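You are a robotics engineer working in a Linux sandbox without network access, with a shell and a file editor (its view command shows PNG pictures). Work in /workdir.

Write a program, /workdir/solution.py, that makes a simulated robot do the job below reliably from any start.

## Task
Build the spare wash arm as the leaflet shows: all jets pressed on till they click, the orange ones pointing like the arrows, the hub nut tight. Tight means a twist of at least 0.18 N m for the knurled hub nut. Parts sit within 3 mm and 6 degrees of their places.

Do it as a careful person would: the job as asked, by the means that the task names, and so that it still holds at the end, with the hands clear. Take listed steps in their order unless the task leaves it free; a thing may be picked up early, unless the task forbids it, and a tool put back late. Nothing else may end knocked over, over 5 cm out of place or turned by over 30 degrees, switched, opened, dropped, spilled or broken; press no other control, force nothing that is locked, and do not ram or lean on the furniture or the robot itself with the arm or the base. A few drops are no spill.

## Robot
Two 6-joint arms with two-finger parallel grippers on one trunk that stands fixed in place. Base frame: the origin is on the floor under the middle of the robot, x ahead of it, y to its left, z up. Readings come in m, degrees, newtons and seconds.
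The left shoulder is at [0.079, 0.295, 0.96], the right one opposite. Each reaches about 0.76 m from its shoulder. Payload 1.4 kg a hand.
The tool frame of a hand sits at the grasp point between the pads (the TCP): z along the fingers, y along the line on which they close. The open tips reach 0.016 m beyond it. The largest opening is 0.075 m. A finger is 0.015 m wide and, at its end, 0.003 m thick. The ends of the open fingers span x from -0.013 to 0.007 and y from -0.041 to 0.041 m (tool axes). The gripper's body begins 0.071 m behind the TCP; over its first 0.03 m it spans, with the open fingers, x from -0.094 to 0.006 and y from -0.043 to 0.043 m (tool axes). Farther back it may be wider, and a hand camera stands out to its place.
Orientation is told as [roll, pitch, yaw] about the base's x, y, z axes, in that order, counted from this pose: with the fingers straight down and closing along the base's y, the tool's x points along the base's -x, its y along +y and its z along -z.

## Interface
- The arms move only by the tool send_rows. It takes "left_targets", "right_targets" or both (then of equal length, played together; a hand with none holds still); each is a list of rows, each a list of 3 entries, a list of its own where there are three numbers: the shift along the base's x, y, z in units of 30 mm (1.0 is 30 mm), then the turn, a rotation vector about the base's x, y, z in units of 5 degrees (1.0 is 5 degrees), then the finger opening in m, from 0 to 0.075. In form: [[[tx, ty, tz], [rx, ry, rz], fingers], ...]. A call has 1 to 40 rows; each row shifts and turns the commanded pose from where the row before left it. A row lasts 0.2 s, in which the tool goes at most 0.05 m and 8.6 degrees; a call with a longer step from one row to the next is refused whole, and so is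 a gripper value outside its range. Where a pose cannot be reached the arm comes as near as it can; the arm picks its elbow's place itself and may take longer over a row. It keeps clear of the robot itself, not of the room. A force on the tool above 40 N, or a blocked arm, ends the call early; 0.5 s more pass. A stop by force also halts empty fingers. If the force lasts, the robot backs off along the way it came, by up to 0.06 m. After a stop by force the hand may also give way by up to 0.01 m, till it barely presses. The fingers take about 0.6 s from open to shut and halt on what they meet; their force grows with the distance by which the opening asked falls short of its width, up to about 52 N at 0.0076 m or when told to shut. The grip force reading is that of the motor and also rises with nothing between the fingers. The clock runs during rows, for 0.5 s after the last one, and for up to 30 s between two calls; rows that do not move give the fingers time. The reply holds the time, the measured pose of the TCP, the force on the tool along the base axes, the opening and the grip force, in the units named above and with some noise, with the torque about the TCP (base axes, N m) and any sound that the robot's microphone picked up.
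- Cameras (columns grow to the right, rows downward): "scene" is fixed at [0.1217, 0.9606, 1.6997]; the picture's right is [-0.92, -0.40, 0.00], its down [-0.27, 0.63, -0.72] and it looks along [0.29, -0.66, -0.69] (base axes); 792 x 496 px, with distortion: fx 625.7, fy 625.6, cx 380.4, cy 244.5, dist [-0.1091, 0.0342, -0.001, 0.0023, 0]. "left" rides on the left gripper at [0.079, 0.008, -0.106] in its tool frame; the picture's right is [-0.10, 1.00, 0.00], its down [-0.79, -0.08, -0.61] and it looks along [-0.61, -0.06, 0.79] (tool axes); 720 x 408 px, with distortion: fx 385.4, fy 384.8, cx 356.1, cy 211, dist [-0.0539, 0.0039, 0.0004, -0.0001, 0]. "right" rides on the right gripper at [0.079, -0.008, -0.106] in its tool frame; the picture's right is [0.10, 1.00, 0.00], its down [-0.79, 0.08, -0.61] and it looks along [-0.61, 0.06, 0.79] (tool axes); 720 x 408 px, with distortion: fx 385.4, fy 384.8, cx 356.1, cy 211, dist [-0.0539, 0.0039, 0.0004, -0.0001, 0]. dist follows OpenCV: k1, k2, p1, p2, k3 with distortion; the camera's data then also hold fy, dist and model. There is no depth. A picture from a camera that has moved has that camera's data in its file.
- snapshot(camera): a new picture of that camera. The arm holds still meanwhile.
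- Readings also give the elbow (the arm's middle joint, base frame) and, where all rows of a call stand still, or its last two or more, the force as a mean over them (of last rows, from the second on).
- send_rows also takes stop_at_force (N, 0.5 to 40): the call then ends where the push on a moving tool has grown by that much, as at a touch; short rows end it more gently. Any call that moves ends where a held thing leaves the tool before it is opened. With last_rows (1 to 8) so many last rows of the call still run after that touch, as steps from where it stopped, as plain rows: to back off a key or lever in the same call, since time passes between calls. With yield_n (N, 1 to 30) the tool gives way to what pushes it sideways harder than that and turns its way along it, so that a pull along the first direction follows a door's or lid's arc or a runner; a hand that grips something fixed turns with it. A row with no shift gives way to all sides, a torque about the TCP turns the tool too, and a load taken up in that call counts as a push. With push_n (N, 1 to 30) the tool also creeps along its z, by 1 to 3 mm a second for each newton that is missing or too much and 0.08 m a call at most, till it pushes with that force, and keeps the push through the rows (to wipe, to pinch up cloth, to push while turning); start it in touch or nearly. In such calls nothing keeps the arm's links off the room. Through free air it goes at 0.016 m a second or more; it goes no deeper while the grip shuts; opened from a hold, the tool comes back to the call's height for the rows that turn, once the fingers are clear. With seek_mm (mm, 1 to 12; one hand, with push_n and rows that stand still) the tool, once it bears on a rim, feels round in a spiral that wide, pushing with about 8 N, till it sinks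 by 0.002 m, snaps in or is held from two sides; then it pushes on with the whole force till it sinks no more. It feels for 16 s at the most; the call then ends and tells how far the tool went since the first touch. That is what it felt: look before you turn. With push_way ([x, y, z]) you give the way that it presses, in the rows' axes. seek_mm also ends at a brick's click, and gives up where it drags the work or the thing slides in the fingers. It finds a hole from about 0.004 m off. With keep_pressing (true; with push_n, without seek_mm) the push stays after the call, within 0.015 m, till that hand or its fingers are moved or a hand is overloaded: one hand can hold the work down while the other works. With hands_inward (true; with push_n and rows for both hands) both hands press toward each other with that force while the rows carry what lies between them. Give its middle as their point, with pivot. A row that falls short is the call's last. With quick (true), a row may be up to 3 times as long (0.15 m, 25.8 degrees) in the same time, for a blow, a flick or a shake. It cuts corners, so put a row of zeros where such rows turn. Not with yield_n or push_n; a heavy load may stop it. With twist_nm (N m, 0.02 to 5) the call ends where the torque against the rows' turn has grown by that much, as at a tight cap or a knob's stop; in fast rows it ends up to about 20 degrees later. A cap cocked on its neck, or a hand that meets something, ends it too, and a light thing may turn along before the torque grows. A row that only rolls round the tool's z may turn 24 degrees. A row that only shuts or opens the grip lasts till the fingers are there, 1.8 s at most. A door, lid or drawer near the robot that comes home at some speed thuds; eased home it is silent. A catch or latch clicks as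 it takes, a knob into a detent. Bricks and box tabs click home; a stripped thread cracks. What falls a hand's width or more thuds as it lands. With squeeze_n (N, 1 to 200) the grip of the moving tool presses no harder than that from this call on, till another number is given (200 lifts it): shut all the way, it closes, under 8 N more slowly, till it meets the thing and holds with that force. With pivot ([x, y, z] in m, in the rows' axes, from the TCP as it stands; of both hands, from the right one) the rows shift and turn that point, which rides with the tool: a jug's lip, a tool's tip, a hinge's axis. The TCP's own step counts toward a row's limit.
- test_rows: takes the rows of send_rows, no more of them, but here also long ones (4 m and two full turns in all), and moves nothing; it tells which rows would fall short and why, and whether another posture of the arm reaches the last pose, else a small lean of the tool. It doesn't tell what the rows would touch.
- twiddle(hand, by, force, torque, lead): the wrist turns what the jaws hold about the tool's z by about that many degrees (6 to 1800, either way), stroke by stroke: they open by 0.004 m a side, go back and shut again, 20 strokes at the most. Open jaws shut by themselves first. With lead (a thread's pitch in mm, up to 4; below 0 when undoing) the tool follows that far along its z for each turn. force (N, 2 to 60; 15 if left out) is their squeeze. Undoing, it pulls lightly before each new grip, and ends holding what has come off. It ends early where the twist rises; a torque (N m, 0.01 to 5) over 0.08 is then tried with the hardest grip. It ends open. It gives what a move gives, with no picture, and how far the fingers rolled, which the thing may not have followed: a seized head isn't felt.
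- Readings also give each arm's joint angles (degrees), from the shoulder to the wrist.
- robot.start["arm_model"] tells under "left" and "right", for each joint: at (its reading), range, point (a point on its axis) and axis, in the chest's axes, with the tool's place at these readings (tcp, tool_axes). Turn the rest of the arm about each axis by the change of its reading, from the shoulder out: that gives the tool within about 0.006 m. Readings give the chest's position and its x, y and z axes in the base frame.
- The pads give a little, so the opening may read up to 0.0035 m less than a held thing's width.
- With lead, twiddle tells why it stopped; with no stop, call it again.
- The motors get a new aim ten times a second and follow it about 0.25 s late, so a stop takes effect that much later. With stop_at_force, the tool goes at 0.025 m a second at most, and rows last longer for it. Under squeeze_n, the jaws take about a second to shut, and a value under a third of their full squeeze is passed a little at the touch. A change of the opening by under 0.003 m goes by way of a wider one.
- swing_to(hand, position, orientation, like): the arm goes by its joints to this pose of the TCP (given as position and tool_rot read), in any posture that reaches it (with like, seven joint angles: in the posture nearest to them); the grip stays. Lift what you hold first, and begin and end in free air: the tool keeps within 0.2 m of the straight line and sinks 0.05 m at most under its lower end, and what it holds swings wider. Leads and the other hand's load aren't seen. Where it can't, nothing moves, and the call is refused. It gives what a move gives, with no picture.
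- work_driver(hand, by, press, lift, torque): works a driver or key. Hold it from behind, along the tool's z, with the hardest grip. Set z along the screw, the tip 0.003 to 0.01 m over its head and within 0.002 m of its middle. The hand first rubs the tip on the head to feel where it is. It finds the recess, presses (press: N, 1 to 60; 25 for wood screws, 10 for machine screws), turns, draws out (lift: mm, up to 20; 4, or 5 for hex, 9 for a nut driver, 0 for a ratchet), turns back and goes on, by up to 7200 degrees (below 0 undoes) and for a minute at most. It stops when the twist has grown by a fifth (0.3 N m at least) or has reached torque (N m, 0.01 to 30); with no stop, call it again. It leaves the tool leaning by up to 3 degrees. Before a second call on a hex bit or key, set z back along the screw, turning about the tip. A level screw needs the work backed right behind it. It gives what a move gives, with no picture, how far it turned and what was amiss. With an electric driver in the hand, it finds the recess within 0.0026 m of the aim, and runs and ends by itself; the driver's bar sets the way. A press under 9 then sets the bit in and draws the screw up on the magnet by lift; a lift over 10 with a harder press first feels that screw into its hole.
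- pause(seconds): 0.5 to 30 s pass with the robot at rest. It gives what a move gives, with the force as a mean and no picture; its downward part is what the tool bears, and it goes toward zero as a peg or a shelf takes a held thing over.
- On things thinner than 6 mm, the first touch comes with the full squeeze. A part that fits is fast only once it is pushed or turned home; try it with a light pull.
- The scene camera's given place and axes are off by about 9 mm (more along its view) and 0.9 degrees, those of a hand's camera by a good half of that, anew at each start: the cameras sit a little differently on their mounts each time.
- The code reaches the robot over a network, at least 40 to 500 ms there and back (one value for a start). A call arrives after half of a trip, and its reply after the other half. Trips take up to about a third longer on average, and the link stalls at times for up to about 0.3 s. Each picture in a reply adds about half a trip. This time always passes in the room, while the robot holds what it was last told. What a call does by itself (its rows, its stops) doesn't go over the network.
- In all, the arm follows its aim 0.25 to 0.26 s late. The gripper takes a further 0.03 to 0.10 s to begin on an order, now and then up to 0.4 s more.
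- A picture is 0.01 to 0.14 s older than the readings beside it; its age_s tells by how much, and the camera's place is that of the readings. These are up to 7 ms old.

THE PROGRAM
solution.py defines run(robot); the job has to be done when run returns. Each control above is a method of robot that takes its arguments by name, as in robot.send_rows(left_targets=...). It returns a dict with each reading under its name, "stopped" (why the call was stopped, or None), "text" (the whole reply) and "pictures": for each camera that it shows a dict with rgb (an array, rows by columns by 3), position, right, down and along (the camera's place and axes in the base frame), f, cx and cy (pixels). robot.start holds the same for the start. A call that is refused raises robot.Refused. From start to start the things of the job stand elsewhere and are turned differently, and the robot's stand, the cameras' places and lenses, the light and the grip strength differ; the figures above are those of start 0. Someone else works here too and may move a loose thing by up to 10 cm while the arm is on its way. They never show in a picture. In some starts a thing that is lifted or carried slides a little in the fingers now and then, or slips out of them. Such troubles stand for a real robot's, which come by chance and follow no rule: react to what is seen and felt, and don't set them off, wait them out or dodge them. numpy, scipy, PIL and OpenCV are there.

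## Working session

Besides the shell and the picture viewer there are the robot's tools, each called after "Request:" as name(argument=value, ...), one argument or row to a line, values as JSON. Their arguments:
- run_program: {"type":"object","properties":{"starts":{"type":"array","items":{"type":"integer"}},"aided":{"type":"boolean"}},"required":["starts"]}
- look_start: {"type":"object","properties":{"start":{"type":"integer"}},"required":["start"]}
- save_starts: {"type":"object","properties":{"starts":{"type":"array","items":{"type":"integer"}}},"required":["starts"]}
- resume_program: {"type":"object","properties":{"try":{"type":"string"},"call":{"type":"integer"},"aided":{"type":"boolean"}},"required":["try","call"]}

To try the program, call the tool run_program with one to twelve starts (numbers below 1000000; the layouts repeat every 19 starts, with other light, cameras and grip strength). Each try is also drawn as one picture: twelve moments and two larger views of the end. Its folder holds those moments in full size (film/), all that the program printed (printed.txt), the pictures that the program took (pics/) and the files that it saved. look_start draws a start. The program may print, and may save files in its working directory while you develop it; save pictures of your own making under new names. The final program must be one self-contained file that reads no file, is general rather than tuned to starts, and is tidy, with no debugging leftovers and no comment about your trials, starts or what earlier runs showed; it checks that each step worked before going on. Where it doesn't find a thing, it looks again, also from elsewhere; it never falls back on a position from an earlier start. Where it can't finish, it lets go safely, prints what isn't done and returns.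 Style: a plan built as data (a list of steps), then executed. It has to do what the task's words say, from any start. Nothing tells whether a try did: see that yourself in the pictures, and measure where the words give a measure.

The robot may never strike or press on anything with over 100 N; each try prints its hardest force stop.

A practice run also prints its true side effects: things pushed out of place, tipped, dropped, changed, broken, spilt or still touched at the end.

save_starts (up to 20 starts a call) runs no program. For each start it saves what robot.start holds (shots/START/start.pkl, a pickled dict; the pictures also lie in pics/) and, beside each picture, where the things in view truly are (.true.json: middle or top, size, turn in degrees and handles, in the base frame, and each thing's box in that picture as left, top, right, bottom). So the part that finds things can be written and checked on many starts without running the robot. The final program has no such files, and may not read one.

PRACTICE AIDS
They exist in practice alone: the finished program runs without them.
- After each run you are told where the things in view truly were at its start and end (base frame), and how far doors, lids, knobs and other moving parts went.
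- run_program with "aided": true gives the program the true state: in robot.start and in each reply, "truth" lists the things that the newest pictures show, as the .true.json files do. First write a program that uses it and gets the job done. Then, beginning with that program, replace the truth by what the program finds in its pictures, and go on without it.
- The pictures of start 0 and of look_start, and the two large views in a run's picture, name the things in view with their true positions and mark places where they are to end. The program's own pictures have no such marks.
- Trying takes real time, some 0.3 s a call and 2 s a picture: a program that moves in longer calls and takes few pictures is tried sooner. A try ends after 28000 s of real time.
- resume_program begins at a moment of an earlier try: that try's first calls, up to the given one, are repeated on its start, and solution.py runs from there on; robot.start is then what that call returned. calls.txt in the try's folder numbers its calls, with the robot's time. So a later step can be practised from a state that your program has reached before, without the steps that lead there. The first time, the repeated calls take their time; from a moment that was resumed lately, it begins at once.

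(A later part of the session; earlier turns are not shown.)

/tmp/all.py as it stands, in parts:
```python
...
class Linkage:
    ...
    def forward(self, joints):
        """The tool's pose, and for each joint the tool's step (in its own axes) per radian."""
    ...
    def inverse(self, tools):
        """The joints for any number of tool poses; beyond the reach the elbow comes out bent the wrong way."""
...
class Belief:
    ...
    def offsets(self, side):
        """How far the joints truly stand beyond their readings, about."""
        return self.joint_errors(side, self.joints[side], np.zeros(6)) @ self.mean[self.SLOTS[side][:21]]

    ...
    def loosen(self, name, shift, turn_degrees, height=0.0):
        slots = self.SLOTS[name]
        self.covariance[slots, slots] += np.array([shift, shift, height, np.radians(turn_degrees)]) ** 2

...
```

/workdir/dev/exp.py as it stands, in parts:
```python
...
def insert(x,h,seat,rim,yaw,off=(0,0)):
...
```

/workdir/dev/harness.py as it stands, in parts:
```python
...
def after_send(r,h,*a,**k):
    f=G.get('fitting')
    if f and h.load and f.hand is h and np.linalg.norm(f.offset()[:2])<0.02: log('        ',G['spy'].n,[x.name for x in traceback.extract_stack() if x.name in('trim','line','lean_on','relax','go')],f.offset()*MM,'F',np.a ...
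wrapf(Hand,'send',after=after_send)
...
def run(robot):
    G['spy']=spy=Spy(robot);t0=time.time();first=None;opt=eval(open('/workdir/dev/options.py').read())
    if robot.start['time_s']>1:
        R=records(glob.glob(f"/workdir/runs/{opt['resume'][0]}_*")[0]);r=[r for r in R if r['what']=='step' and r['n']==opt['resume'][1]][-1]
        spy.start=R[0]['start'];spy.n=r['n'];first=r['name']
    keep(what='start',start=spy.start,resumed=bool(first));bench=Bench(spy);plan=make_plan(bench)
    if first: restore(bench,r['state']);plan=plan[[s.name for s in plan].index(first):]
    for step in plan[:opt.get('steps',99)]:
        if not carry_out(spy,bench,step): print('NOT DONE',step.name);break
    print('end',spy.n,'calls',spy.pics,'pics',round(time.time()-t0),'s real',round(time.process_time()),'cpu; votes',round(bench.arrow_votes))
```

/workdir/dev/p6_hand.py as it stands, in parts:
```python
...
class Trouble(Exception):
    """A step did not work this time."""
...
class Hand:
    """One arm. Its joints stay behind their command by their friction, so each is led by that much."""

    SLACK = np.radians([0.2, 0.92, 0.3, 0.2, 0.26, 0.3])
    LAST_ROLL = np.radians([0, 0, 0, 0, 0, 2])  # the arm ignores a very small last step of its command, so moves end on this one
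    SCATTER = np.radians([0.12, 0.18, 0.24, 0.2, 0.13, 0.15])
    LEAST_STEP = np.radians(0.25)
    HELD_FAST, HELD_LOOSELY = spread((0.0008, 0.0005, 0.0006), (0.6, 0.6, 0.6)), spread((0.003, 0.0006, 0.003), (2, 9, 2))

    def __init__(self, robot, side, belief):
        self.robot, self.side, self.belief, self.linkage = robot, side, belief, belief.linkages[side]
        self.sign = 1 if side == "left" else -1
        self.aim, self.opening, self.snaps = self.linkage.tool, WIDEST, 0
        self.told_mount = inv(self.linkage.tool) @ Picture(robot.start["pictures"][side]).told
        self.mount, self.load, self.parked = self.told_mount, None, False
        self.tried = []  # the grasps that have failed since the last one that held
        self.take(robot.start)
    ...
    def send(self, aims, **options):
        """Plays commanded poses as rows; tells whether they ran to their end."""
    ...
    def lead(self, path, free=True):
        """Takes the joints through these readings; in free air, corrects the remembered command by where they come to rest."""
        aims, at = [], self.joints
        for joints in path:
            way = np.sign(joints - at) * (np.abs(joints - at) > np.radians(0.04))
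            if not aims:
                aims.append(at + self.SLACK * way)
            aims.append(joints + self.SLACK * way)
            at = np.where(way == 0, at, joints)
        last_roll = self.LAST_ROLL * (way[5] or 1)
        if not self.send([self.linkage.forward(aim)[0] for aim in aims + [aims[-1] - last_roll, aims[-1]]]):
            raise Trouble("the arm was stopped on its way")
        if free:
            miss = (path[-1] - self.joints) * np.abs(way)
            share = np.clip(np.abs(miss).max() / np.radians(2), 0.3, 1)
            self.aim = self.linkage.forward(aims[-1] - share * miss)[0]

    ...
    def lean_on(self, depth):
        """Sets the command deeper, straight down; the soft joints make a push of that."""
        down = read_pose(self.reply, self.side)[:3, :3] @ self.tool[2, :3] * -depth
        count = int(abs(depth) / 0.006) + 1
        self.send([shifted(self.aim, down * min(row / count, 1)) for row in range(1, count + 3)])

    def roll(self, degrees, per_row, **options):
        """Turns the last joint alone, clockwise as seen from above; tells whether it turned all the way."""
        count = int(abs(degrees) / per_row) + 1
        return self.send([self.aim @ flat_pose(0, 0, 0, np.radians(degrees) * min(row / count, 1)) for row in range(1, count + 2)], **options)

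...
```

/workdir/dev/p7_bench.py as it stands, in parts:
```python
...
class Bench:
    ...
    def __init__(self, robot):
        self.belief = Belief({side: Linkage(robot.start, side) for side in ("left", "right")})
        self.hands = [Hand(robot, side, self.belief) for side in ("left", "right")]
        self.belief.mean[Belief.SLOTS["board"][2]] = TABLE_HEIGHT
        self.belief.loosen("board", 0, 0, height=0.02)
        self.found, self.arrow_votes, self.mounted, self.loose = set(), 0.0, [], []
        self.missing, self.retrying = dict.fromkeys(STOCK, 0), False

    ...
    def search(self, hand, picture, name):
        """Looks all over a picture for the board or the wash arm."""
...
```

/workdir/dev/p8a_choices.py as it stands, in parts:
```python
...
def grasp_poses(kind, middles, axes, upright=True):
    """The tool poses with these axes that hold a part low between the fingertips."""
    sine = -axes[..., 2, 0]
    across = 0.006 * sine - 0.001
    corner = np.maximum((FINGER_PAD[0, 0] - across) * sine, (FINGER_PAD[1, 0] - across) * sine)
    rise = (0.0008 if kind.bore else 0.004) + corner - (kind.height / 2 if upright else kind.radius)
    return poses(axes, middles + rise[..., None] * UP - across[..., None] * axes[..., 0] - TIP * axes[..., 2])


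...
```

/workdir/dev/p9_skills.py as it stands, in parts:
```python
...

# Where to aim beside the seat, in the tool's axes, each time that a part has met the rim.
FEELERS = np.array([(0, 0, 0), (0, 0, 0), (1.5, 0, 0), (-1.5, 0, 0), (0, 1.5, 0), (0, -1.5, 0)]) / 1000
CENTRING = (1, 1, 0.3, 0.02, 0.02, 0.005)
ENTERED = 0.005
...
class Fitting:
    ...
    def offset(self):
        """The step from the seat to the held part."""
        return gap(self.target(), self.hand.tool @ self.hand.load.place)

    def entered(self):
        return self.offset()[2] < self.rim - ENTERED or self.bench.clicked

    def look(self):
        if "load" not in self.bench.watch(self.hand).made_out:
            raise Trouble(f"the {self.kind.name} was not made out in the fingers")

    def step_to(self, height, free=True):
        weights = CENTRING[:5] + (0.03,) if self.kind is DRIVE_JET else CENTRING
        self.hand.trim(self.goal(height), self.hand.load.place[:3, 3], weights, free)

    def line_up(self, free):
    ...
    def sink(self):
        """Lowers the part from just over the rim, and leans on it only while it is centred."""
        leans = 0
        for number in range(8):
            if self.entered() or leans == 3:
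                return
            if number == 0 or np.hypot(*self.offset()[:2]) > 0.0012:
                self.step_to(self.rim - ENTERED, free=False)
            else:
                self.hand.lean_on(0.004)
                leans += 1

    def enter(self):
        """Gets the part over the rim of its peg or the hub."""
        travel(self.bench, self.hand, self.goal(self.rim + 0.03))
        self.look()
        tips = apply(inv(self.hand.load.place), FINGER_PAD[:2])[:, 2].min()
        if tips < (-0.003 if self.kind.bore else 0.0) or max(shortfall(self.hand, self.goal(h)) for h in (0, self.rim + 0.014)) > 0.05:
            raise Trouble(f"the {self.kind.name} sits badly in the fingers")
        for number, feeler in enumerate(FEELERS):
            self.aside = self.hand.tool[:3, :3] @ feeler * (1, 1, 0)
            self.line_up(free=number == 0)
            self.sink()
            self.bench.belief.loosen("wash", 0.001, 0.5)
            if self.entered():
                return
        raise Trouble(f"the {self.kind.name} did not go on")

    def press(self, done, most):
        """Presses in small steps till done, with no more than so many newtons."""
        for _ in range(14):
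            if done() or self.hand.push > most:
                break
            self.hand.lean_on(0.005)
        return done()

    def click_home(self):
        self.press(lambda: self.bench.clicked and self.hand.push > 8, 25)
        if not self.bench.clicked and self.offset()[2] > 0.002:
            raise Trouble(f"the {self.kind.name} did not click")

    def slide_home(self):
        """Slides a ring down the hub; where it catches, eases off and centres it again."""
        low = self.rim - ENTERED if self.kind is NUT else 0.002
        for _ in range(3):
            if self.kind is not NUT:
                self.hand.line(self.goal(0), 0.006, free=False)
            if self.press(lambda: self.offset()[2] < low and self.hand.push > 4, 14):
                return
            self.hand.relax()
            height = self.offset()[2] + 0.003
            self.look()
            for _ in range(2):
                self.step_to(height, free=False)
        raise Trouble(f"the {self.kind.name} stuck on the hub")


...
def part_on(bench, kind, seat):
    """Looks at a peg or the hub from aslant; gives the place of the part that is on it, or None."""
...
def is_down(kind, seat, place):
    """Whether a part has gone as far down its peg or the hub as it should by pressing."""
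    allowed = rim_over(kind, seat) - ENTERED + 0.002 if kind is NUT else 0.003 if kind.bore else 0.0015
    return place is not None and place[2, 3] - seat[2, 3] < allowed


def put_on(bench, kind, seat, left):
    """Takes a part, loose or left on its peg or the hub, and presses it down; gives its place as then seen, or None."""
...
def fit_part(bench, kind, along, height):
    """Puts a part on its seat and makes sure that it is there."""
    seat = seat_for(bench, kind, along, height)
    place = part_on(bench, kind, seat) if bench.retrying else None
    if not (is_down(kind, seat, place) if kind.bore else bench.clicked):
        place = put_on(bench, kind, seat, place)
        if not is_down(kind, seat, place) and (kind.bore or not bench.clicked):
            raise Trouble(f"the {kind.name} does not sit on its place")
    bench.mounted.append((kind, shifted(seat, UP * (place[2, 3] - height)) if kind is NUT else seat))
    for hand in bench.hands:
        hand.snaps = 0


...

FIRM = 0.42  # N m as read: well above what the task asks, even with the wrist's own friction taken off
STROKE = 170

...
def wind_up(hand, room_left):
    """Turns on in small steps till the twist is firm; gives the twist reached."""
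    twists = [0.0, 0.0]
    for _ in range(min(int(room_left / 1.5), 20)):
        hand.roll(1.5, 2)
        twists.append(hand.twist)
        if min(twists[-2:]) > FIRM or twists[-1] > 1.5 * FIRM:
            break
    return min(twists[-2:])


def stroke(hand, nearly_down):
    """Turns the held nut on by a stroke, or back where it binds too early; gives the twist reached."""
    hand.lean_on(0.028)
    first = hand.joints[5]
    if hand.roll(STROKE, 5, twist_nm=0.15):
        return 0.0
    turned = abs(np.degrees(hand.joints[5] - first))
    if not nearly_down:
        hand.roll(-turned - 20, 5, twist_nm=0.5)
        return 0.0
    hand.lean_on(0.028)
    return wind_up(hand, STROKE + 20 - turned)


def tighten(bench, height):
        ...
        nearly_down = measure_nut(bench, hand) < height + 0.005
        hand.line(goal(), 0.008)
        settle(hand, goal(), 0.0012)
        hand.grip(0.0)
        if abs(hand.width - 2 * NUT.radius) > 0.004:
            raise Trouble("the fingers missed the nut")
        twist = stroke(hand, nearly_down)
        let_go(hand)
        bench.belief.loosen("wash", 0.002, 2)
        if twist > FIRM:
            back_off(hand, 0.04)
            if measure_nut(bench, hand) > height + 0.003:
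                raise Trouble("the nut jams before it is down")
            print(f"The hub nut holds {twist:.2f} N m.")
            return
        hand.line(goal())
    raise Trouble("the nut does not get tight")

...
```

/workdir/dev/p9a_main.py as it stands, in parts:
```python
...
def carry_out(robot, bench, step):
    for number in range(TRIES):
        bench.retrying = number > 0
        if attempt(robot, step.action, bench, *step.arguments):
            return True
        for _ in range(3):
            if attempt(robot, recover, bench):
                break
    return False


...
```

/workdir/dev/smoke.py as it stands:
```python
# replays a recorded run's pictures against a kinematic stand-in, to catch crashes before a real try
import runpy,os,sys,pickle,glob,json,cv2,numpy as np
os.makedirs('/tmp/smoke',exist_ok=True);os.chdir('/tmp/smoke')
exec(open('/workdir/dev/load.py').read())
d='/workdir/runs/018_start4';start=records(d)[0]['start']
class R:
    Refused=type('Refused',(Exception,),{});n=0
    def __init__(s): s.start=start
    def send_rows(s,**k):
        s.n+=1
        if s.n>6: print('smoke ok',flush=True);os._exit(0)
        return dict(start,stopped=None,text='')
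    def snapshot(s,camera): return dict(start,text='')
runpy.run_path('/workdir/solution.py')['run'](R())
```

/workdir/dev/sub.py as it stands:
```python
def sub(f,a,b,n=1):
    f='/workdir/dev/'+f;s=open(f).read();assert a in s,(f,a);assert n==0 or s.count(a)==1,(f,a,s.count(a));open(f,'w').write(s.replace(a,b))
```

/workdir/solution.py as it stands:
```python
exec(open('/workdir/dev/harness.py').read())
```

```bash
cd /workdir/dev; cat load.py | head -60; cat t56.py; cat p8_ways.py | head -130
```

```text
import glob,pickle,time,sys,os
os.environ['OMP_NUM_THREADS']='1';os.environ['OPENBLAS_NUM_THREADS']='1'
for _f in sorted(glob.glob('/workdir/dev/p[0-9]*_*.py')):
    if not _f.endswith('0.py'): exec(compile(open(_f).read(),_f,'exec'))
np.set_printoptions(precision=2,suppress=True,linewidth=200)
def draw(pic,model,place,z=1,im=None,col=(255,0,255)):
    if im is None: im=cv2.resize(np.ascontiguousarray(pic.rgb[...,::-1]).astype(np.uint8),None,fx=z,fy=z,interpolation=cv2.INTER_CUBIC)
    for u in pic.outline(model,place)[1]: cv2.circle(im,tuple(int(round(v)) for v in (u+.5)*z-.5),0 if z<3 else 1,col,-1)
    return im
def crop(im,c,r):
    im=cv2.copyMakeBorder(im,r,r,r,r,cv2.BORDER_CONSTANT); x,y=int(np.clip(c[0],0,im.shape[1]-2*r)),int(np.clip(c[1],0,im.shape[0]-2*r))
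    return im[y:y+2*r,x:x+2*r].copy()
def grid(ims,n,out='/tmp/a.png'):
    ims=list(ims)
    while len(ims)%n: ims.append(ims[0]*0)
    cv2.imwrite(out,np.vstack([np.hstack(ims[i:i+n]) for i in range(0,len(ims),n)]))
import copy
def _plain(o):
    if isinstance(o,Kind): return ('KIND',o.name)
    if isinstance(o,(Sighting,Load)): return (type(o).__name__,[_plain(v) for v in o])
    if isinstance(o,tuple): return ('T',[_plain(v) for v in o])
    if isinstance(o,list): return [_plain(v) for v in o]
    if isinstance(o,dict) and NUT in o: return ('KINDS',list(o.values()))
    return copy.deepcopy(o)
def _back(o):
    if isinstance(o,tuple):
        if o[0]=='KINDS': return dict(zip(STOCK,o[1]))
        if o[0]=='KIND': return [k for k in STOCK if k.name==o[1]][0]
        v=[_back(x) for x in o[1]];return tuple(v) if o[0]=='T' else globals()[o[0]](*v)
    if isinstance(o,list): return [_back(v) for v in o]
    return copy.deepcopy(o)
def dump(b):
    f=lambda o,no:{k:_plain(v) for k,v in o.__dict__.items() if k not in no}
    d=dict(bench=f(b,('belief','hands')),belief=f(b.belief,('linkages',)),hands=[f(h,('robot','belief','linkage','reply')) for h in b.hands])
    for h,e in zip(b.hands,d['hands']): e['reply']={k:v for k,v in h.reply.items() if k!='pictures'}
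    return d
def restore(b,d):
    for o,e in zip([b,b.belief]+b.hands,[d['bench'],d['belief']]+d['hands']): o.__dict__.update({k:_back(v) for k,v in e.items()})
    return b
def records(folder):
    out=[]
    with open(folder+'/states.pkl','rb') as f:
        while True:
            try: out.append(pickle.load(f))
            except Exception: return out
class Still:
    def __init__(s,start): s.start=start
def looks(folder):
    """Yields (record, bench before the look, hand, picture data) of a run."""
    import json
    R=records(folder);F=sorted((f for f in glob.glob(folder+'/pics/*.png') if '/000_' not in f),key=lambda f:int(os.path.basename(f).split('_')[0]))
    F=F[len(F)-max([r['k'] for r in R if r['what']=='look']+[0]):] if R[0].get('resumed') else F
    for r in R[1:]:
        if r['what']!='look': continue
        def get(r=r):
            f=F[r['k']-1];data=json.load(open(f[:-3]+'json'));data['rgb']=cv2.imread(f)[...,::-1].copy()
            robot=Still(R[0]['start']);robot.snapshot=lambda camera:dict(text='',pictures={camera:data})
            b=restore(Bench(robot),r['state']);return b,b.hands[r['side']=='right']
        yield r,get
def sends(folder):
exec(open('/workdir/dev/load.py').read())
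np.set_printoptions(formatter={'float':'{:6.2f}'.format})
for s in sends(glob.glob('/workdir/runs/'+sys.argv[1])[0]):
    if int(sys.argv[2])<=s['n']<=int(sys.argv[3]):
        t=s['target'];D=np.degrees;k=slice(1,4)
        print(s['n'],s['caller'][-2][:5],t and int(t[1]),'want',D(t[0]-s['before'])[k] if t else None,'got',D(s['after']-s['before'])[k],'aim0',D(s['aim0']-s['before'])[k],'cmd',D(s['aims'][-1]-s['aim0'])[k],'lag',D(s['aims'][-1]-s['after'])[k],'Fz',s['F'][2],D(s['after'])[k].round().astype(int))


# ---------------------------------------------------------------- room to move

YAWS, TILTS = np.radians(np.arange(0, 360, 10)), np.radians(np.arange(-30, 55, 5))
AXES = tool_axes(YAWS[:, None], TILTS[None, :])


def poses(matrices, positions):
    result = np.zeros(np.broadcast_shapes(np.shape(matrices)[:-2], np.shape(positions)[:-1]) + (4, 4))
    result[..., :3, :3], result[..., :3, 3], result[..., 3, 3] = matrices, positions, 1
    return result


def hand_points(openings, load=None):
    """Balls that cover a hand and its load, as rows of a middle (in the tool's axes) and a radius; a set for each opening."""
    lines = [np.linspace(a, b, 3)[:2] for line in (FINGER_OUTER, FINGER_PAD, FINGER_BACK) for a, b in zip(line, line[1:])]
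    finger = np.vstack(lines + [FINGER_OUTER[-1], FINGER_BACK[-1]])
    fingers = np.vstack([finger_points(finger, side, 0) for side in (-1, 1)])
    body = [(x, y, z, 0.01) for x in (-0.094, -0.06, -0.027, 0.006) for y in (-0.043, 0, 0.043) for z in (-0.071, -0.1)]
    camera = [(0.079, 0, -0.106, 0.032), (0.04, 0, -0.115, 0.02)]
    held = apply(load.place, part_hull(load.kind)[::2]) if load else np.empty((0, 3))
    balls = np.vstack([np.c_[fingers, 0.06 * (TIP - fingers[:, 2])], body, camera, np.c_[held, np.zeros(len(held))]])
    parting = np.zeros_like(balls)
    parting[:len(fingers), 1] = np.sign(fingers[:, 1]) / 2
    return balls + np.reshape(openings, (-1, 1, 1)) * parting


def part_posts(kind, place):
    """Upright posts that cover a part, as rows of x, y, radius and the height of the top."""
    middle = middle_of(kind, place)
    posts = [(*middle[:2], kind.radius + 0.003 * np.sin(lean_of(place)), middle[2] + half_height(kind, place))]
    if kind is DRIVE_JET:
        nozzle = apply(place, (0.0155, 0, 0.0115))
        posts.append((*nozzle[:2], 0.0065, nozzle[2] + 0.005))
    return posts


def wash_posts(wash, mounted):
    along = np.linspace(-0.187, 0.187, 23)
    posts = [(x, blade_width(x), DECK) for x in along] + [(0, HUB_RADIUS, HUB_TOP)]
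    posts += [(x, PEG_RADIUS, PEG_TOP) for x in INNER_PEGS + OUTER_PEGS]
    posts = [(*apply(wash, (x, 0, 0))[:2], radius, wash[2, 3] + top) for x, radius, top in posts]
    return posts + [post for kind, seat in mounted for post in part_posts(kind, wash @ seat)]


class Room:
    """The board, the table and what stands on them, as things to keep clear of."""

    def __init__(self, board, posts):
        self.board, self.posts = board, np.array(posts).reshape(-1, 4)

    def clearance(self, tools, balls):
        """For each tool pose, how far the balls stay from the ground, and how far from everything else."""
        points = balls[..., :3] @ np.swapaxes(tools[:, :3, :3], 1, 2) + tools[:, None, :3, 3]
        radii = balls[0, :, 3]
        floor = (points[..., 2] - ground(self.board, points, 0.002) - radii).min(axis=1)
        local = apply(inv(self.board), points)
        rest = (np.minimum(BOARD_HALF[1] + 0.02 - local[..., 1], BOARD_HALF[0] + 0.3 - np.abs(local[..., 0])) - radii).min(axis=1)
        for x, y, radius, top in self.posts:
            near = np.flatnonzero(np.hypot(tools[:, 0, 3] - x, tools[:, 1, 3] - y) < 0.2)
            if len(near):
                beside = np.hypot(points[near, :, 0] - x, points[near, :, 1] - y) - radius
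                rest[near] = np.minimum(rest[near], (np.maximum(beside, points[near, :, 2] - top + 0.004) - radii).min(axis=1))
        return floor, rest


def room_on(bench, but=None, wash=None):
    """The room that the bench leaves; one loose part may be left out, and the wash arm be thought elsewhere."""
    posts = wash_posts(bench.wash if wash is None else wash, bench.mounted) if "wash" in bench.found else []
    for part in bench.parts():
        if but is None or np.linalg.norm(part.place[:3, 3] - but.place[:3, 3]) > 0.012:
            posts += part_posts(part.kind, part.place)
    if "wash" not in bench.found:
        posts += [(*apply(bench.board, (x, 0, 0))[:2], 0.19, bench.board[2, 3] + HUB_TOP) for x in (-0.1, 0, 0.1)]
    return Room(bench.board, posts)


def shortfall(hand, tools):
    """How far these tool poses are from lying well within the arm's reach, in radians of its joints."""
    wrist = np.linalg.norm((tools[..., :3, 3] - 0.25 * tools[..., :3, 2] - hand.linkage.foot)[..., :2], axis=-1)
    return np.maximum(np.maximum(0.07 - hand.linkage.room(hand.joints_for(tools)), 3 * (0.17 - wrist)), 0)


def raised(hand, tool, height):
    """A pose over another one, drawn in toward the shoulder as far as the reach demands."""
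    inward = unit((hand.linkage.foot - tool[:3, 3]) * (1, 1, 0))
    options = poses(tool[:3, :3], tool[:3, 3] + UP * max(height - tool[2, 3], 0) + np.outer(np.arange(0, 0.12, 0.005), inward))
    return options[np.argmin(shortfall(hand, options))]


def swing(hand, start, end):
    """Poses along the way that takes the joints evenly from one pose to another."""
    first, last = hand.belief.true_joints(hand.side, np.array([start, end]))
    count = max(row_count(start, end, 0.03), int(np.degrees(np.abs(last - first).max()) / 6) + 1) + 1
    shares = np.arange(1, count + 1) / count
    shares = 0.6 * shares + 0.4 * (1 - np.cos(np.pi * shares)) / 2
    return [hand.belief.tool_at(hand.side, first + share * (last - first)) for share in shares]


def route(hand, room, goal):
    """The lowest way to a pose that keeps clear of everything."""
    start, balls = hand.tool, hand_points(max(hand.width, hand.opening), hand.load)

    def clearance(tools):
        return np.minimum(*room.clearance(np.array(tools), balls)).min()

    direct = swing(hand, start, goal)
    if clearance(direct) > np.clip(clearance([start, goal]) - 0.002, 0.01, 0.02):
        return direct
    for height in room.board[2, 3] + np.array([0.05, 0.07, 0.09, 0.11, 0.14, 0.18]):
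        over_start, over_goal = raised(hand, start, height), raised(hand, goal, height)
        across = [over_start] + swing(hand, over_start, over_goal)
        if clearance(across) > 0.02:
            break
    up, down = row_count(start, over_start, 0.02), row_count(over_goal, goal, 0.015)
    return between(start, over_start, np.arange(1, up) / up) + across + between(over_goal, goal, np.arange(1, down + 1) / down)


def view_pose(hand, point, distance, lowest, ways=(-UP,)):
    """A reachable pose from which the camera sees a point in the free part of its picture, looking about one of these ways."""
    sight = hand.mount[:3, :3] @ unit(np.array([0, -0.3, 1]))
    tools = poses(AXES, point - AXES @ (hand.mount[:3, 3] + distance * sight)).reshape(-1, 4, 4)
    slant = np.arccos((tools[:, :3, :3] @ sight @ unit(np.array(ways)).T).max(axis=1))
    turn = np.abs(wrap(np.arctan2(-tools[:, 0, 1], tools[:, 1, 1]) - np.arctan2(*(point - hand.linkage.foot)[1::-1]) / 2))
    cost = 30 * shortfall(hand, tools) + 100 * np.maximum(lowest - tools[:, 2, 3], 0) + np.maximum(slant, 0.2) + 0.4 * turn / len(ways)
    return raised(hand, tools[np.argmin(cost)], lowest)
```

```bash
cd /workdir/dev; cat > t58.py <<'EOF'
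import glob,re,sys,numpy as np
tot=0;first=0
for d in sorted(glob.glob('/workdir/runs/'+sys.argv[1]+'_*')):
    L=open(d+'/log.txt').read().split('\n');step=None;i=0;seqs=[]
    for i,l in enumerate(L):
        if l.startswith(('press on','put on')): step=l.split(' [')[0];k=0
        if l.startswith('    lined'):
            k+=1;s=[]
            for m in L[i+1:]:
                g=re.match(r"\s+\d+ \[(.*?)\] \[(.*?)\] F \[(.*?)\]",m)
                if not g:
                    if m.startswith('      >'):
                        if 'snap' in m or 'click' in m: s.append('CLICK')
                        continue
                    break
                o=np.array(g[2].split(),float);F=np.array(g[3].split(),float)
                s.append(f"{g[1].strip(chr(39))[:2]}({o[0]:.1f},{o[1]:.1f},{o[2]:.0f}|{F[2]:.0f})")
            o=np.array(re.search(r'\[(.*?)\]',l)[1].split(),float)
            seqs.append((step,k,f"[{o[0]:.1f},{o[1]:.1f},{o[2]:.0f}]",s,m[:12].strip()))
    for j,q in enumerate(seqs):
        tot+=q[1]==1
        failed=j+1<len(seqs) and seqs[j+1][1]==q[1]+1
        if q[1]==1 and not failed: first+=1
        if failed or len(sys.argv)>2: print(d[-3:],q[0][-11:],q[1],q[2],' '.join(q[3][:9]))
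print(first,tot)
EOF
python t58.py 030; grep -n "^PEG_TOP\|^HUB_TOP\|^DECK\|PEG_RADIUS\b.*=\|^[A-Z_]* = Kind\|^TIP" p3_shapes.py
```

```text
191 ring collar 1 [0.6,-0.5,41] tr(1.1,-1.1,34|1) tr(0.2,-0.4,34|2) le(-0.0,0.2,34|4) le(-0.1,0.1,34|6) le(-0.1,0.2,34|8) li(0.7,1.5,53|1)
193 round jet 4 1 [0.0,-0.7,11] tr(-0.9,3.5,8|-1) tr(-1.0,2.8,7|1) tr(-1.6,4.0,7|3) tr(-1.2,3.5,7|1) tr(-1.6,3.9,7|4) tr(-1.2,3.7,8|0) tr(-1.9,3.8,7|0) tr(-1.7,3.4,8|0) li(0.5,1.4,24|-1)
193 drive jet 1 1 [-0.1,0.4,12] tr(2.2,-0.3,8|1) tr(3.7,-0.2,8|2) tr(3.5,-0.1,7|1) tr(3.7,-0.5,7|1) tr(3.6,-0.3,7|3) tr(3.4,-0.3,7|1) tr(3.9,-0.5,7|3) tr(3.1,-0.5,7|0) li(-0.0,-0.0,22|-0)
193 drive jet 1 2 [0.0,-0.3,12] tr(2.2,-0.7,7|2) tr(2.7,-0.7,7|3) tr(3.0,-0.4,7|6) tr(2.9,-0.4,7|5) tr(3.3,-0.6,7|3) tr(2.9,-0.3,7|1) tr(3.8,-0.7,7|5) tr(3.7,-0.4,7|2) li(0.4,-0.1,23|0)
193 he hub seal 1 [-0.1,-0.3,29] tr(0.8,0.9,22|0) tr(1.6,1.4,22|-0) tr(0.9,0.8,22|0) le(1.1,0.9,22|0) tr(1.1,1.5,22|1) tr(1.1,1.0,22|-1) tr(0.9,1.1,20|0) tr(1.0,0.8,20|-0) li(2.1,0.3,39|-0)
193 he hub seal 2 [0.3,-0.1,31] tr(0.2,0.4,22|-0) le(0.9,0.8,21|1) tr(1.1,0.8,20|-0) tr(0.8,0.6,21|-0) le(0.9,0.7,21|1) le(1.4,1.2,22|0) li(1.6,-0.5,39|0)
193 he hub seal 3 [0.4,0.2,30] tr(1.9,2.0,23|0) tr(1.6,1.3,23|0) tr(2.1,1.4,20|-1) tr(2.0,1.6,22|-1) tr(2.6,2.6,28|0) tr(2.8,1.5,22|1) tr(2.1,1.3,25|-1) tr(2.1,0.6,23|-0) li(2.5,-0.1,40|-1)
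197 round jet 3 1 [-0.2,0.6,15] tr(-0.2,1.4,7|1) tr(-0.5,2.5,8|4) tr(-0.6,2.2,7|2) tr(-0.5,2.7,7|3) tr(-0.8,2.7,7|3) tr(-0.8,3.6,8|4) tr(-0.4,2.2,8|3) tr(-0.4,2.0,7|1) li(1.1,-0.2,23|-0)
197 round jet 3 2 [-0.3,0.9,12] tr(-0.6,3.1,8|1) tr(-0.8,3.4,7|2) tr(-0.7,3.3,7|4) tr(-0.8,3.4,7|5) tr(-0.7,2.4,7|1) tr(-1.0,3.1,7|3) tr(-0.2,2.6,7|4) tr(-0.6,3.2,7|1) li(1.6,-0.9,22|-0)
197 round jet 4 1 [-0.3,3.6,16] tr(-0.4,2.9,9|0) tr(-0.7,4.6,9|1) tr(-0.6,3.0,9|0) tr(-0.6,4.0,7|1) tr(-0.5,3.1,8|0) tr(-0.5,4.0,8|4) tr(-0.3,3.7,8|4) tr(-0.7,3.2,8|0) li(-0.4,2.3,25|-0)
197 round jet 4 2 [-0.7,3.7,16] tr(-0.7,3.9,9|0) tr(-1.1,5.2,8|2) tr(-0.9,4.4,8|2) tr(-0.5,4.1,8|0) tr(-0.7,4.6,8|1) tr(-0.9,3.3,8|-0) tr(-0.9,4.7,8|-0) tr(-1.3,5.8,10|-0) li(-0.9,2.8,25|0)
197 e slip ring 1 [1.9,-4.2,44] tr(1.8,-4.0,43|4) tr(1.6,-3.9,43|4) tr(1.6,-3.8,43|5) tr(1.7,-3.7,43|3) tr(1.6,-3.9,43|2) tr(1.1,-3.1,43|7) tr(1.4,-3.4,43|4) tr(1.5,-3.5,43|3) li(0.1,-3.6,52|-1)
202 round jet 2 1 [0.3,0.9,16] tr(0.9,2.6,7|0) tr(1.2,3.5,7|3) tr(0.9,2.3,7|0) tr(0.8,2.5,6|1) tr(1.1,3.0,6|2) tr(-0.2,-0.5,6|-0) le(-0.1,-0.3,6|0) le(1.2,2.4,7|0) li(0.7,-0.8,24|0)
202 he hub seal 1 [0.4,0.4,27] tr(0.3,-0.2,23|2) le(0.3,-0.2,22|4) le(0.1,-0.0,22|4) le(-0.2,0.4,22|6) li(1.0,-1.7,36|-1)
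204 drive jet 1 1 [-0.5,0.2,15] tr(1.5,0.0,8|1) tr(1.5,-0.0,7|3) tr(1.6,-0.1,7|2) tr(2.3,0.4,7|1) tr(2.5,0.1,7|1) tr(3.0,0.2,7|2) tr(2.3,0.1,7|2) tr(2.4,0.0,7|5) li(1.8,-1.1,24|0)
204 drive jet 2 1 [-2.9,-0.4,16] tr(-2.0,-0.9,9|1) tr(-2.8,-1.0,7|0) tr(-3.2,-1.0,7|0) tr(-4.4,-0.7,7|2) tr(-3.9,-0.8,7|2) tr(-2.3,-0.3,9|-1) tr(-3.4,0.0,6|4) tr(-3.5,-0.7,10|-0) li(-2.8,0.0,28|-1)
204 drive jet 2 2 [-3.9,-1.1,18] tr(-2.2,-0.1,8|0) tr(-3.7,-0.7,7|1) tr(-4.0,-0.8,7|1) tr(-4.0,-0.0,7|1) tr(-3.5,-0.6,7|-1) tr(-3.6,-0.3,8|0) tr(-3.2,-0.6,7|-0) tr(-3.9,-0.8,7|2) li(-4.7,0.5,26|-1)
204 drive jet 2 3 [-4.5,-0.9,16] tr(-4.2,-0.8,10|0) tr(-2.6,-0.4,7|1) tr(-4.9,-0.7,8|2) tr(-5.3,-0.4,7|1) tr(-4.5,-1.0,7|1) tr(-4.9,-1.0,7|1) tr(-4.4,-1.0,8|0) tr(-4.6,-1.4,8|-0) li(-4.4,0.2,27|0)
204 drive jet 2 4 [-5.0,-1.0,20] tr(-4.3,-0.6,9|-0) tr(-4.7,-0.2,7|0) tr(-6.0,-1.5,7|-0) tr(-4.6,-0.6,7|0) tr(-6.9,-1.5,7|0) tr(-6.3,-1.3,7|-0) tr(-7.7,-1.4,7|3) tr(-6.2,-1.8,7|3) li(-6.8,-0.1,27|-0)
204 drive jet 2 5 [-11.3,-2.8,23] tr(-2.8,0.4,10|0) tr(-3.4,0.1,7|2) tr(-3.4,0.7,6|0) tr(-3.9,-0.3,7|0) tr(-3.7,-0.4,7|1) tr(-3.7,-0.8,7|2) tr(-3.7,-0.4,11|-0) tr(-4.0,-0.4,7|2) li(-3.7,-0.1,27|0)
204 drive jet 2 6 [-2.5,-0.5,14] tr(-1.2,0.3,7|0) tr(-2.2,0.1,6|2) tr(-2.4,-0.3,7|3) tr(-3.2,0.2,7|4) tr(-3.2,0.5,7|3) tr(-2.4,0.2,8|-1) tr(-2.5,0.1,7|3) tr(-3.0,0.1,7|3)
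204 he hub seal 1 [0.6,-0.8,28] tr(0.3,0.0,24|4) le(0.5,0.1,23|6) le(0.5,-0.2,22|5) le(0.4,-0.1,22|6) li(-0.1,0.4,40|0)
204 he hub seal 2 [0.7,-0.3,30] tr(1.0,-1.0,23|2) tr(0.7,-1.2,23|1) tr(0.8,-0.9,24|3) tr(0.7,-0.9,23|4) le(0.7,-0.9,23|5) le(0.6,-0.9,23|5) le(0.6,-0.9,23|8) li(-0.0,-0.9,38|-1)
204 he hub seal 3 [1.0,-0.9,28] tr(-0.4,0.5,24|2) le(-0.4,0.6,23|4) le(-0.5,0.6,23|6) le(-0.5,0.6,23|7) li(0.5,-1.3,36|-1)
206 round jet 4 1 [0.2,-0.1,16] tr(-0.3,2.2,7|1) tr(-0.5,2.7,8|2) tr(-1.0,4.1,8|4) tr(-0.9,4.1,8|1) tr(-1.2,4.1,8|2) tr(-0.5,3.7,7|2) tr(-0.8,3.9,8|1) tr(-0.6,4.0,8|2) li(1.3,-0.4,22|-1)
207 e slip ring 1 [-0.6,-0.4,49] tr(0.0,0.5,43|0) le(0.3,1.2,39|1) tr(0.1,0.1,40|-0) le(0.2,0.2,40|-0) le(0.7,1.2,39|0) li(0.5,0.0,60|-1)
208 round jet 2 1 [-0.0,0.2,15] tr(1.9,2.7,8|4) tr(1.9,2.9,7|2) tr(1.4,3.3,7|1) tr(2.1,3.4,7|2) tr(2.2,3.2,7|0) tr(2.2,3.9,7|3) tr(1.9,3.1,7|2) tr(1.3,1.9,7|1) li(0.8,-0.4,21|-1)
105 120
7:ROUND_JET = Kind("round jet", 0.0094, 0.016, 0.0, 0.0011, "blue")
8:DRIVE_JET = Kind("drive jet", 0.0095, 0.016, 0.0, 0.0012, "orange")
9:SLIP_RING = Kind("slip ring", 0.020, 0.008, 0.0125, 0.0005, "white")
10:COLLAR = Kind("bearing collar", 0.026, 0.012, 0.0125, 0.0005, "black")
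11:SEAL = Kind("hub seal", 0.0185, 0.008, 0.0125, 0.0015, "red")
12:NUT = Kind("hub nut", 0.0208, 0.016, 0.0125, 0.0005, "yellow")
18:DECK, PEG_TOP, HUB_TOP = 0.016, 0.024, 0.060
19:PEG_RADIUS, HUB_RADIUS = 0.005, 0.012
34:TIP, WIDEST = 0.016, 0.075
```

```bash
cd /workdir/dev; cp -r /workdir/dev /workdir/dev_backup_031 2>/dev/null; cat > /tmp/e1.py <<'EOF'
import sys;sys.path.insert(0,'/workdir/dev')
from sub import sub
# fix 3
sub('p6_hand.py','''        aims, at = [], self.joints
        for joints in path:''','''        aims, at, start = [], self.joints, self.joints
        for joints in path:''')
sub('p6_hand.py','''            miss = (path[-1] - self.joints) * np.abs(way)
''','''            crept = (at == start) & (np.abs(self.joints - start) > np.radians(0.15))
            way = np.where(crept, np.sign(self.joints - start), way)
            miss = (aims[-1] - self.SLACK * way - self.joints) * np.abs(way)
''')
# fix 2
sub('p6_hand.py','''    LEAST_STEP = np.radians(0.25)
''','''    LEAST_STEP = np.radians(0.25)
    STIFFNESS = np.array([80.0, 80, 80, 7, 7, 7])  # N m for each radian that a joint is held back
''')
sub('p6_hand.py','''    def roll(self, degrees''','''    def bear_down(self, newtons):
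        """Sets each joint's command ahead by its share of a push straight down, so that what is held is not tipped."""
        tool, twists = self.linkage.forward(self.joints + self.belief.offsets(self.side))
        start = self.linkage.inverse(self.aim)
        step = self.joints - newtons * tool[2, :3] @ twists[:3] / self.STIFFNESS - start
        step[5] = 0
        self.send([self.linkage.forward(start + share * step)[0] for share in (0.2, 0.4, 0.6, 0.8, 1, 1, 1)])

    def roll(self, degrees''')
sub('p9_skills.py','''FIRM = 0.42  # N m as read: well above what the task asks, even with the wrist's own friction taken off
''','''# N m as read: what is aimed at, and what is still above the task's 0.18 with the wrist's own friction taken off.
FIRM, ENOUGH = 0.42, 0.32
''')
sub('p9_skills.py','''    """Turns on in small steps till the twist is firm; gives the twist reached."""
    twists = [0.0, 0.0]
    for _ in range(min(int(room_left / 1.5), 20)):
        hand.roll(1.5, 2)
        twists.append(hand.twist)
        if min(twists[-2:]) > FIRM or twists[-1] > 1.5 * FIRM:
            break
    return min(twists[-2:])
''','''    """Turns on in small steps till the twist is firm or rises no more; gives the highest twist that lasted."""
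    twists = [0.0, 0.0]
    for number in range(min(int(room_left / 1.5), 20)):
        hand.roll(1.5, 2)
        twists.append(hand.twist)
        levelled = number > 8 and np.mean(twists[-4:]) < np.mean(twists[-8:-4]) + 0.01
        if min(twists[-2:]) > FIRM or twists[-1] > 1.5 * FIRM or levelled:
            break
    return np.minimum(twists[1:], twists[:-1]).max()
''')
sub('p9_skills.py','''    hand.lean_on(0.028)
    first''','''    hand.bear_down(14)
    first''')
sub('p9_skills.py','''    hand.lean_on(0.028)
    return wind''','''    hand.bear_down(20)
    return wind''')
sub('p9_skills.py','''        bench.belief.loosen("wash", 0.002, 2)
        if twist > FIRM:''','''        bench.belief.loosen("wash", 0.002, 6 if twist else 2)
        if twist > ENOUGH:''')
# fix 4
sub('p9_skills.py','''    def look(self):
        if "load"''','''    def centred(self):
        return np.hypot(*self.offset()[:2]) < (0.002 if self.kind.bore else 0.0015)

    def look(self):
        if "load"''')
sub('p9_skills.py','''        leans = 0
        for number in range(8):
            if self.entered() or leans == 3:
                return
            if number == 0 or np.hypot(*self.offset()[:2]) > 0.0012:
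                self.step_to(self.rim - ENTERED, free=False)
            else:
                self.hand.lean_on(0.004)
                leans += 1
''','''        for _ in range(3):
            self.step_to(self.rim - ENTERED, free=False)
            for _ in range(5):
                if self.entered() or not self.centred() or self.hand.push > 7:
                    break
                self.hand.lean_on(0.004)
            if self.entered() or self.centred():
                return
''')
sub('p9_skills.py','''        for number, feeler in enumerate(FEELERS):
            self.aside = self.hand.tool[:3, :3] @ feeler * (1, 1, 0)
            self.line_up(free=number == 0)
            self.sink()
            self.bench.belief.loosen("wash", 0.001, 0.5)
            if self.entered():
                return
''','''        felt = 0
        for number in range(len(FEELERS) + 2):
            self.aside = self.hand.tool[:3, :3] @ FEELERS[felt % len(FEELERS)] * (1, 1, 0)
            self.line_up(free=number == 0)
            self.sink()
            self.bench.belief.loosen("wash", 0.001, 0.5)
            if self.entered():
                return
            felt += self.centred()
''')
sub('p9_skills.py','''# Where to aim beside the seat, in the tool's axes, each time that a part has met the rim.
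FEELERS = np.array([(0, 0, 0), (0, 0, 0), (1.5, 0, 0), (-1.5, 0, 0), (0, 1.5, 0), (0, -1.5, 0)]) / 1000''','''# Where to aim beside the seat, in the tool's axes, each time that a centred part has met the rim.
FEELERS = np.array([(0, 0, 0), (0, 0, 0), (1.5, 0, 0), (-1.5, 0, 0), (0, 1.5, 0), (0, -1.5, 0)]) / 1000''')
sub('p8a_choices.py','(0.0008 if kind.bore else 0.004)','(0.0008 if kind.bore else 0.005)')
EOF
python /tmp/e1.py
cat > t59.py <<'EOF'
import glob,re,numpy as np
out=[]
for d in sorted(glob.glob('/workdir/runs/029_*')+glob.glob('/workdir/runs/030_*')):
    L=open(d+'/log.txt').read().split('\n')
    for i,l in enumerate(L):
        if l.startswith('      >') and ('snap' in l or 'click' in l):
            g=[re.match(r"\s+\d+ \[(.*?)\] \[(.*?)\] F \[(.*?)\]",m) for m in (L[i-1],L[i+1])]
            out.append([(round(float(x[2].split()[2]),1),float(x[3].split()[2])) if x else None for x in g])
F=np.array([o[1][1] for o in out if o[1]]);print(len(out),np.sort(F)[-12:],np.percentile(F,[10,50,90]))
F=np.array([o[0][1] for o in out if o[0]]);print(np.sort(F)[-12:])
EOF
python t59.py; grep -n -B14 -A6 "pressed False" /workdir/runs/030_start194/log.txt | cut -c1-170 | head -60
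```

```text
143 [ 5.6  5.6  5.7  5.8  5.8  6.   6.2  6.4  6.6  6.6  7.1 17.7] [-0.1   2.7   5.08]
[ 3.1  3.2  3.2  3.2  3.2  3.2  3.2  3.3  3.6  3.8  3.9 13.5]
169-         189 ['lean_on'] [-0.83 -0.5  -0.37  0.72 -0.52  0.34] F [-0.5  0.4  1.7]
170-         190 ['lean_on'] [-0.89 -0.49 -0.84  0.72 -0.45  0.33] F [-0.3  0.3  2.8]
171-         191 ['lean_on'] [-0.83 -0.55 -1.3   0.72 -0.44  0.32] F [-1.  -1.   5.4]
172-         192 ['lean_on'] [-1.16 -0.64 -1.4   0.71 -0.41  0.32] F [ 1.4 -0.1  8.1]
173-         193 ['lean_on'] [-1.19 -0.72 -1.62  0.72 -0.49  0.33] F [-1.1 -0.1  7. ]
174-         194 ['lean_on'] [-1.11 -0.67 -2.27  0.72 -0.45  0.37] F [-0.7  0.1 10. ]
175-         195 ['lean_on'] [-1.02 -0.66 -2.4   0.72 -0.5   0.33] F [-1.9 -0.5 11.4]
176-         196 ['lean_on'] [-0.96 -0.68 -2.79  0.72 -0.51  0.32] F [-3.8 -2.  13.3]
177-         197 ['lean_on'] [-1.02 -0.73 -3.29  0.72 -0.51  0.37] F [-4.4 -1.9 12.8]
178-         198 ['lean_on'] [-1.13 -0.78 -3.7   0.72 -0.51  0.36] F [-4.1 -1.9 14.9]
179-         199 ['lean_on'] [-1.47 -0.91 -3.93  0.73 -0.58  0.34] F [-4.  -1.8 17.2]
180-         200 ['lean_on'] [-1.59 -1.11 -4.33  0.74 -0.68  0.32] F [-3.3 -2.9 18.6]
181-         201 ['lean_on'] [-1.79 -1.32 -4.73  0.76 -0.87  0.34] F [-3.2 -1.  19.9]
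182-         202 ['lean_on'] [-1.87 -1.45 -5.12  0.76 -0.97  0.39] F [-4.3 -2.3 21.6]
183:    pressed False [ 1.87  1.45 -5.12] y2 t2 0.4 F 21.6
184-         203 ['relax'] [-1.19 -1.2   1.41  0.8  -1.18  0.42] F [-3.5 -1.7  0.4]
185-    inspect 206 drive jet [ 0.13 -0.01  0.73 -0.11  0.12  0.15] 16.0 ['[175.0 -6.0 25] y0 T0', '[-175.0 7.0 24] y179 T0']
186-bring the hub within reach [206 calls 307s cpu 31]
187-  slide 206 [504.51  52.85 747.33] -> [480.15 123.08 747.33]
188-    now [ 2.89  0.59 -0.1   0.    0.   -0.55]
189-put on the slip ring [218 calls 333s cpu 35]
```

```bash
cd /workdir/dev; cat > /tmp/e2.py <<'EOF'
import sys;sys.path.insert(0,'/workdir/dev')
from sub import sub
sub('p9_skills.py','''        self.press(lambda: self.bench.clicked and self.hand.push > 8, 25)
        if not self.bench.clicked and self.offset()[2] > 0.002:
            raise Trouble(f"the {self.kind.name} did not click")
''','''        self.press(lambda: self.bench.clicked and self.hand.push > 8, 22 if self.bench.retries else 14)
        if not self.bench.clicked and self.offset()[2] > 0.002:
            raise Trouble(f"the {self.kind.name} did not go down")
''')
sub('p9_skills.py','''    place = part_on(bench, kind, seat) if bench.retrying else None
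    if not (is_down(kind, seat, place) if kind.bore else bench.clicked):
        place = put_on(bench, kind, seat, place)
        if not is_down(kind, seat, place) and (kind.bore or not bench.clicked):
            raise Trouble(f"the {kind.name} does not sit on its place")
''','''    place = before = part_on(bench, kind, seat) if bench.retries else None
    if not (is_down(kind, seat, before) if kind.bore else bench.clicked):
        place = put_on(bench, kind, seat, before)
    if kind.bore and not is_down(kind, seat, place):
        raise Trouble(f"the {kind.name} does not sit on its place")
    if not kind.bore and not bench.clicked:
        if bench.retries < 3 or not (is_down(kind, seat, before) and is_down(kind, seat, place)):
            raise Trouble(f"the {kind.name} did not click")
        print(f"  the {kind.name} is down and has been pressed again, but no click was heard")
''')
sub('p7_bench.py','self.missing, self.retrying = dict.fromkeys(STOCK, 0), False','self.missing, self.retries = dict.fromkeys(STOCK, 0), 0')
sub('p9a_main.py','bench.retrying = number > 0','bench.retries = number')
sub('harness.py',"in('trim','line','lean_on','relax','go')","in('trim','line','lean_on','relax','go','bear_down')")
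EOF
python /tmp/e2.py; grep -n retrying *.py; cat options.py; python smoke.py; grep -n "tighten" /workdir/runs/030_start208/log.txt /workdir/runs/030_start193/log.txt /workdir/runs/030_start204/log.txt /workdir/runs/030_start191/log.txt
```

```text
{}
smoke ok
/workdir/runs/030_start208/log.txt:292:tighten the hub nut [388 calls 646s cpu 67]
/workdir/runs/030_start193/log.txt:370:tighten the hub nut [417 calls 646s cpu 56]
/workdir/runs/030_start204/log.txt:445:tighten the hub nut [561 calls 971s cpu 87]
/workdir/runs/030_start191/log.txt:318:tighten the hub nut [442 calls 719s cpu 81]
```

```bash
cd /workdir/dev; sed -i "s|{opt\['resume'\]\[0\]}_\*|{opt['resume'][0]}*|" harness.py; grep -n "resume'" harness.py | cut -c1-160; echo "dict(resume=('030_start208',388))" > options.py; sed -n 386,391p /workdir/runs/030_start208/calls.txt | cut -c1-150; python smoke.py
```

```text
78:        R=records(glob.glob(f"/workdir/runs/{opt['resume'][0]}*")[0]);r=[r for r in R if r['what']=='step' and r['n']==opt['resume'][1]][-1]
386 643.2 s send_rows
387 645.7 s send_rows
388 645.8 s snapshot
389 651.1 s send_rows
390 651.2 s snapshot
391 654.3 s send_rows
smoke ok
```

Request:
resume_program(
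  try="030_start208",
  call=388,
  aided=true,
)

```text
start 208: the program ran to its end; ended at 700 s after 32 calls; force stops 0; side effects: none; picture: runs/031_start208/film.png
truly, at the start (base frame, m): drive jet middle [0.509, 0.054, 0.756], turned -178.0 degrees; slip ring middle [0.356, 0.127, 0.752], turned -10.0 degrees; bearing collar middle [0.429, -0.03, 0.754], turned 135.0 degrees; hub seal middle [0.537, -0.329, 0.752], turned 151.0 degrees; round jet middle [0.449, 0.184, 0.756], turned -11.0 degrees; round jet middle [0.408, 0.152, 0.756], turned -54.0 degrees; round jet middle [0.376, -0.382, 0.748], turned -92.0 degrees; round jet middle [0.431, -0.202, 0.756], turned 54.0 degrees; drive jet middle [0.382, -0.207, 0.756], turned 147.0 degrees; knurled hub nut middle [0.363, -0.114, 0.756], turned -69.0 degrees; green work board middle [0.53, -0.05, 0.744], turned -90.0 degrees; spare wash arm middle [0.565, -0.05, 0.778], turned -90.0 degrees
truly, at the end (base frame, m): drive jet middle [0.596, 0.115, 0.756], turned 84.0 degrees; slip ring middle [0.464, -0.099, 0.768], turned -37.0 degrees; bearing collar middle [0.516, -0.101, 0.763], turned 92.0 degrees; hub seal middle [0.465, -0.099, 0.776], turned 149.0 degrees; round jet middle [0.627, 0.032, 0.757], turned 91.0 degrees; round jet middle [0.463, -0.034, 0.772], turned -63.0 degrees; round jet middle [0.468, -0.217, 0.772], turned -70.0 degrees; round jet middle [0.467, -0.164, 0.772], turned 58.0 degrees; drive jet middle [0.444, -0.275, 0.756], turned -114.0 degrees; knurled hub nut middle [0.531, -0.073, 0.768], turned -36.0 degrees; spare wash arm middle [0.465, -0.099, 0.778], turned -88.0 degrees; green work board middle [0.53, -0.05, 0.744], turned -90.0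 degrees; leaflet middle [0.897, 0.011, 0.873], turned -83.0 degrees
390 the nut is not seen on the hub
394 the nut is not seen on the hub
398 the nut is not seen on the hub
402 the nut is not seen on the hub
406 the nut is not seen on the hub
410 the nut is not seen on the hub
414 the nut is not seen on the hub
418 the nut is not seen on the hub
NOT DONE tighten the hub nut
end 420 calls 8 pics 78 s real 11 cpu; votes 15102
```

```bash
cd /workdir/dev; echo "{}" > options.py; python smoke.py
```

```text
smoke ok
```

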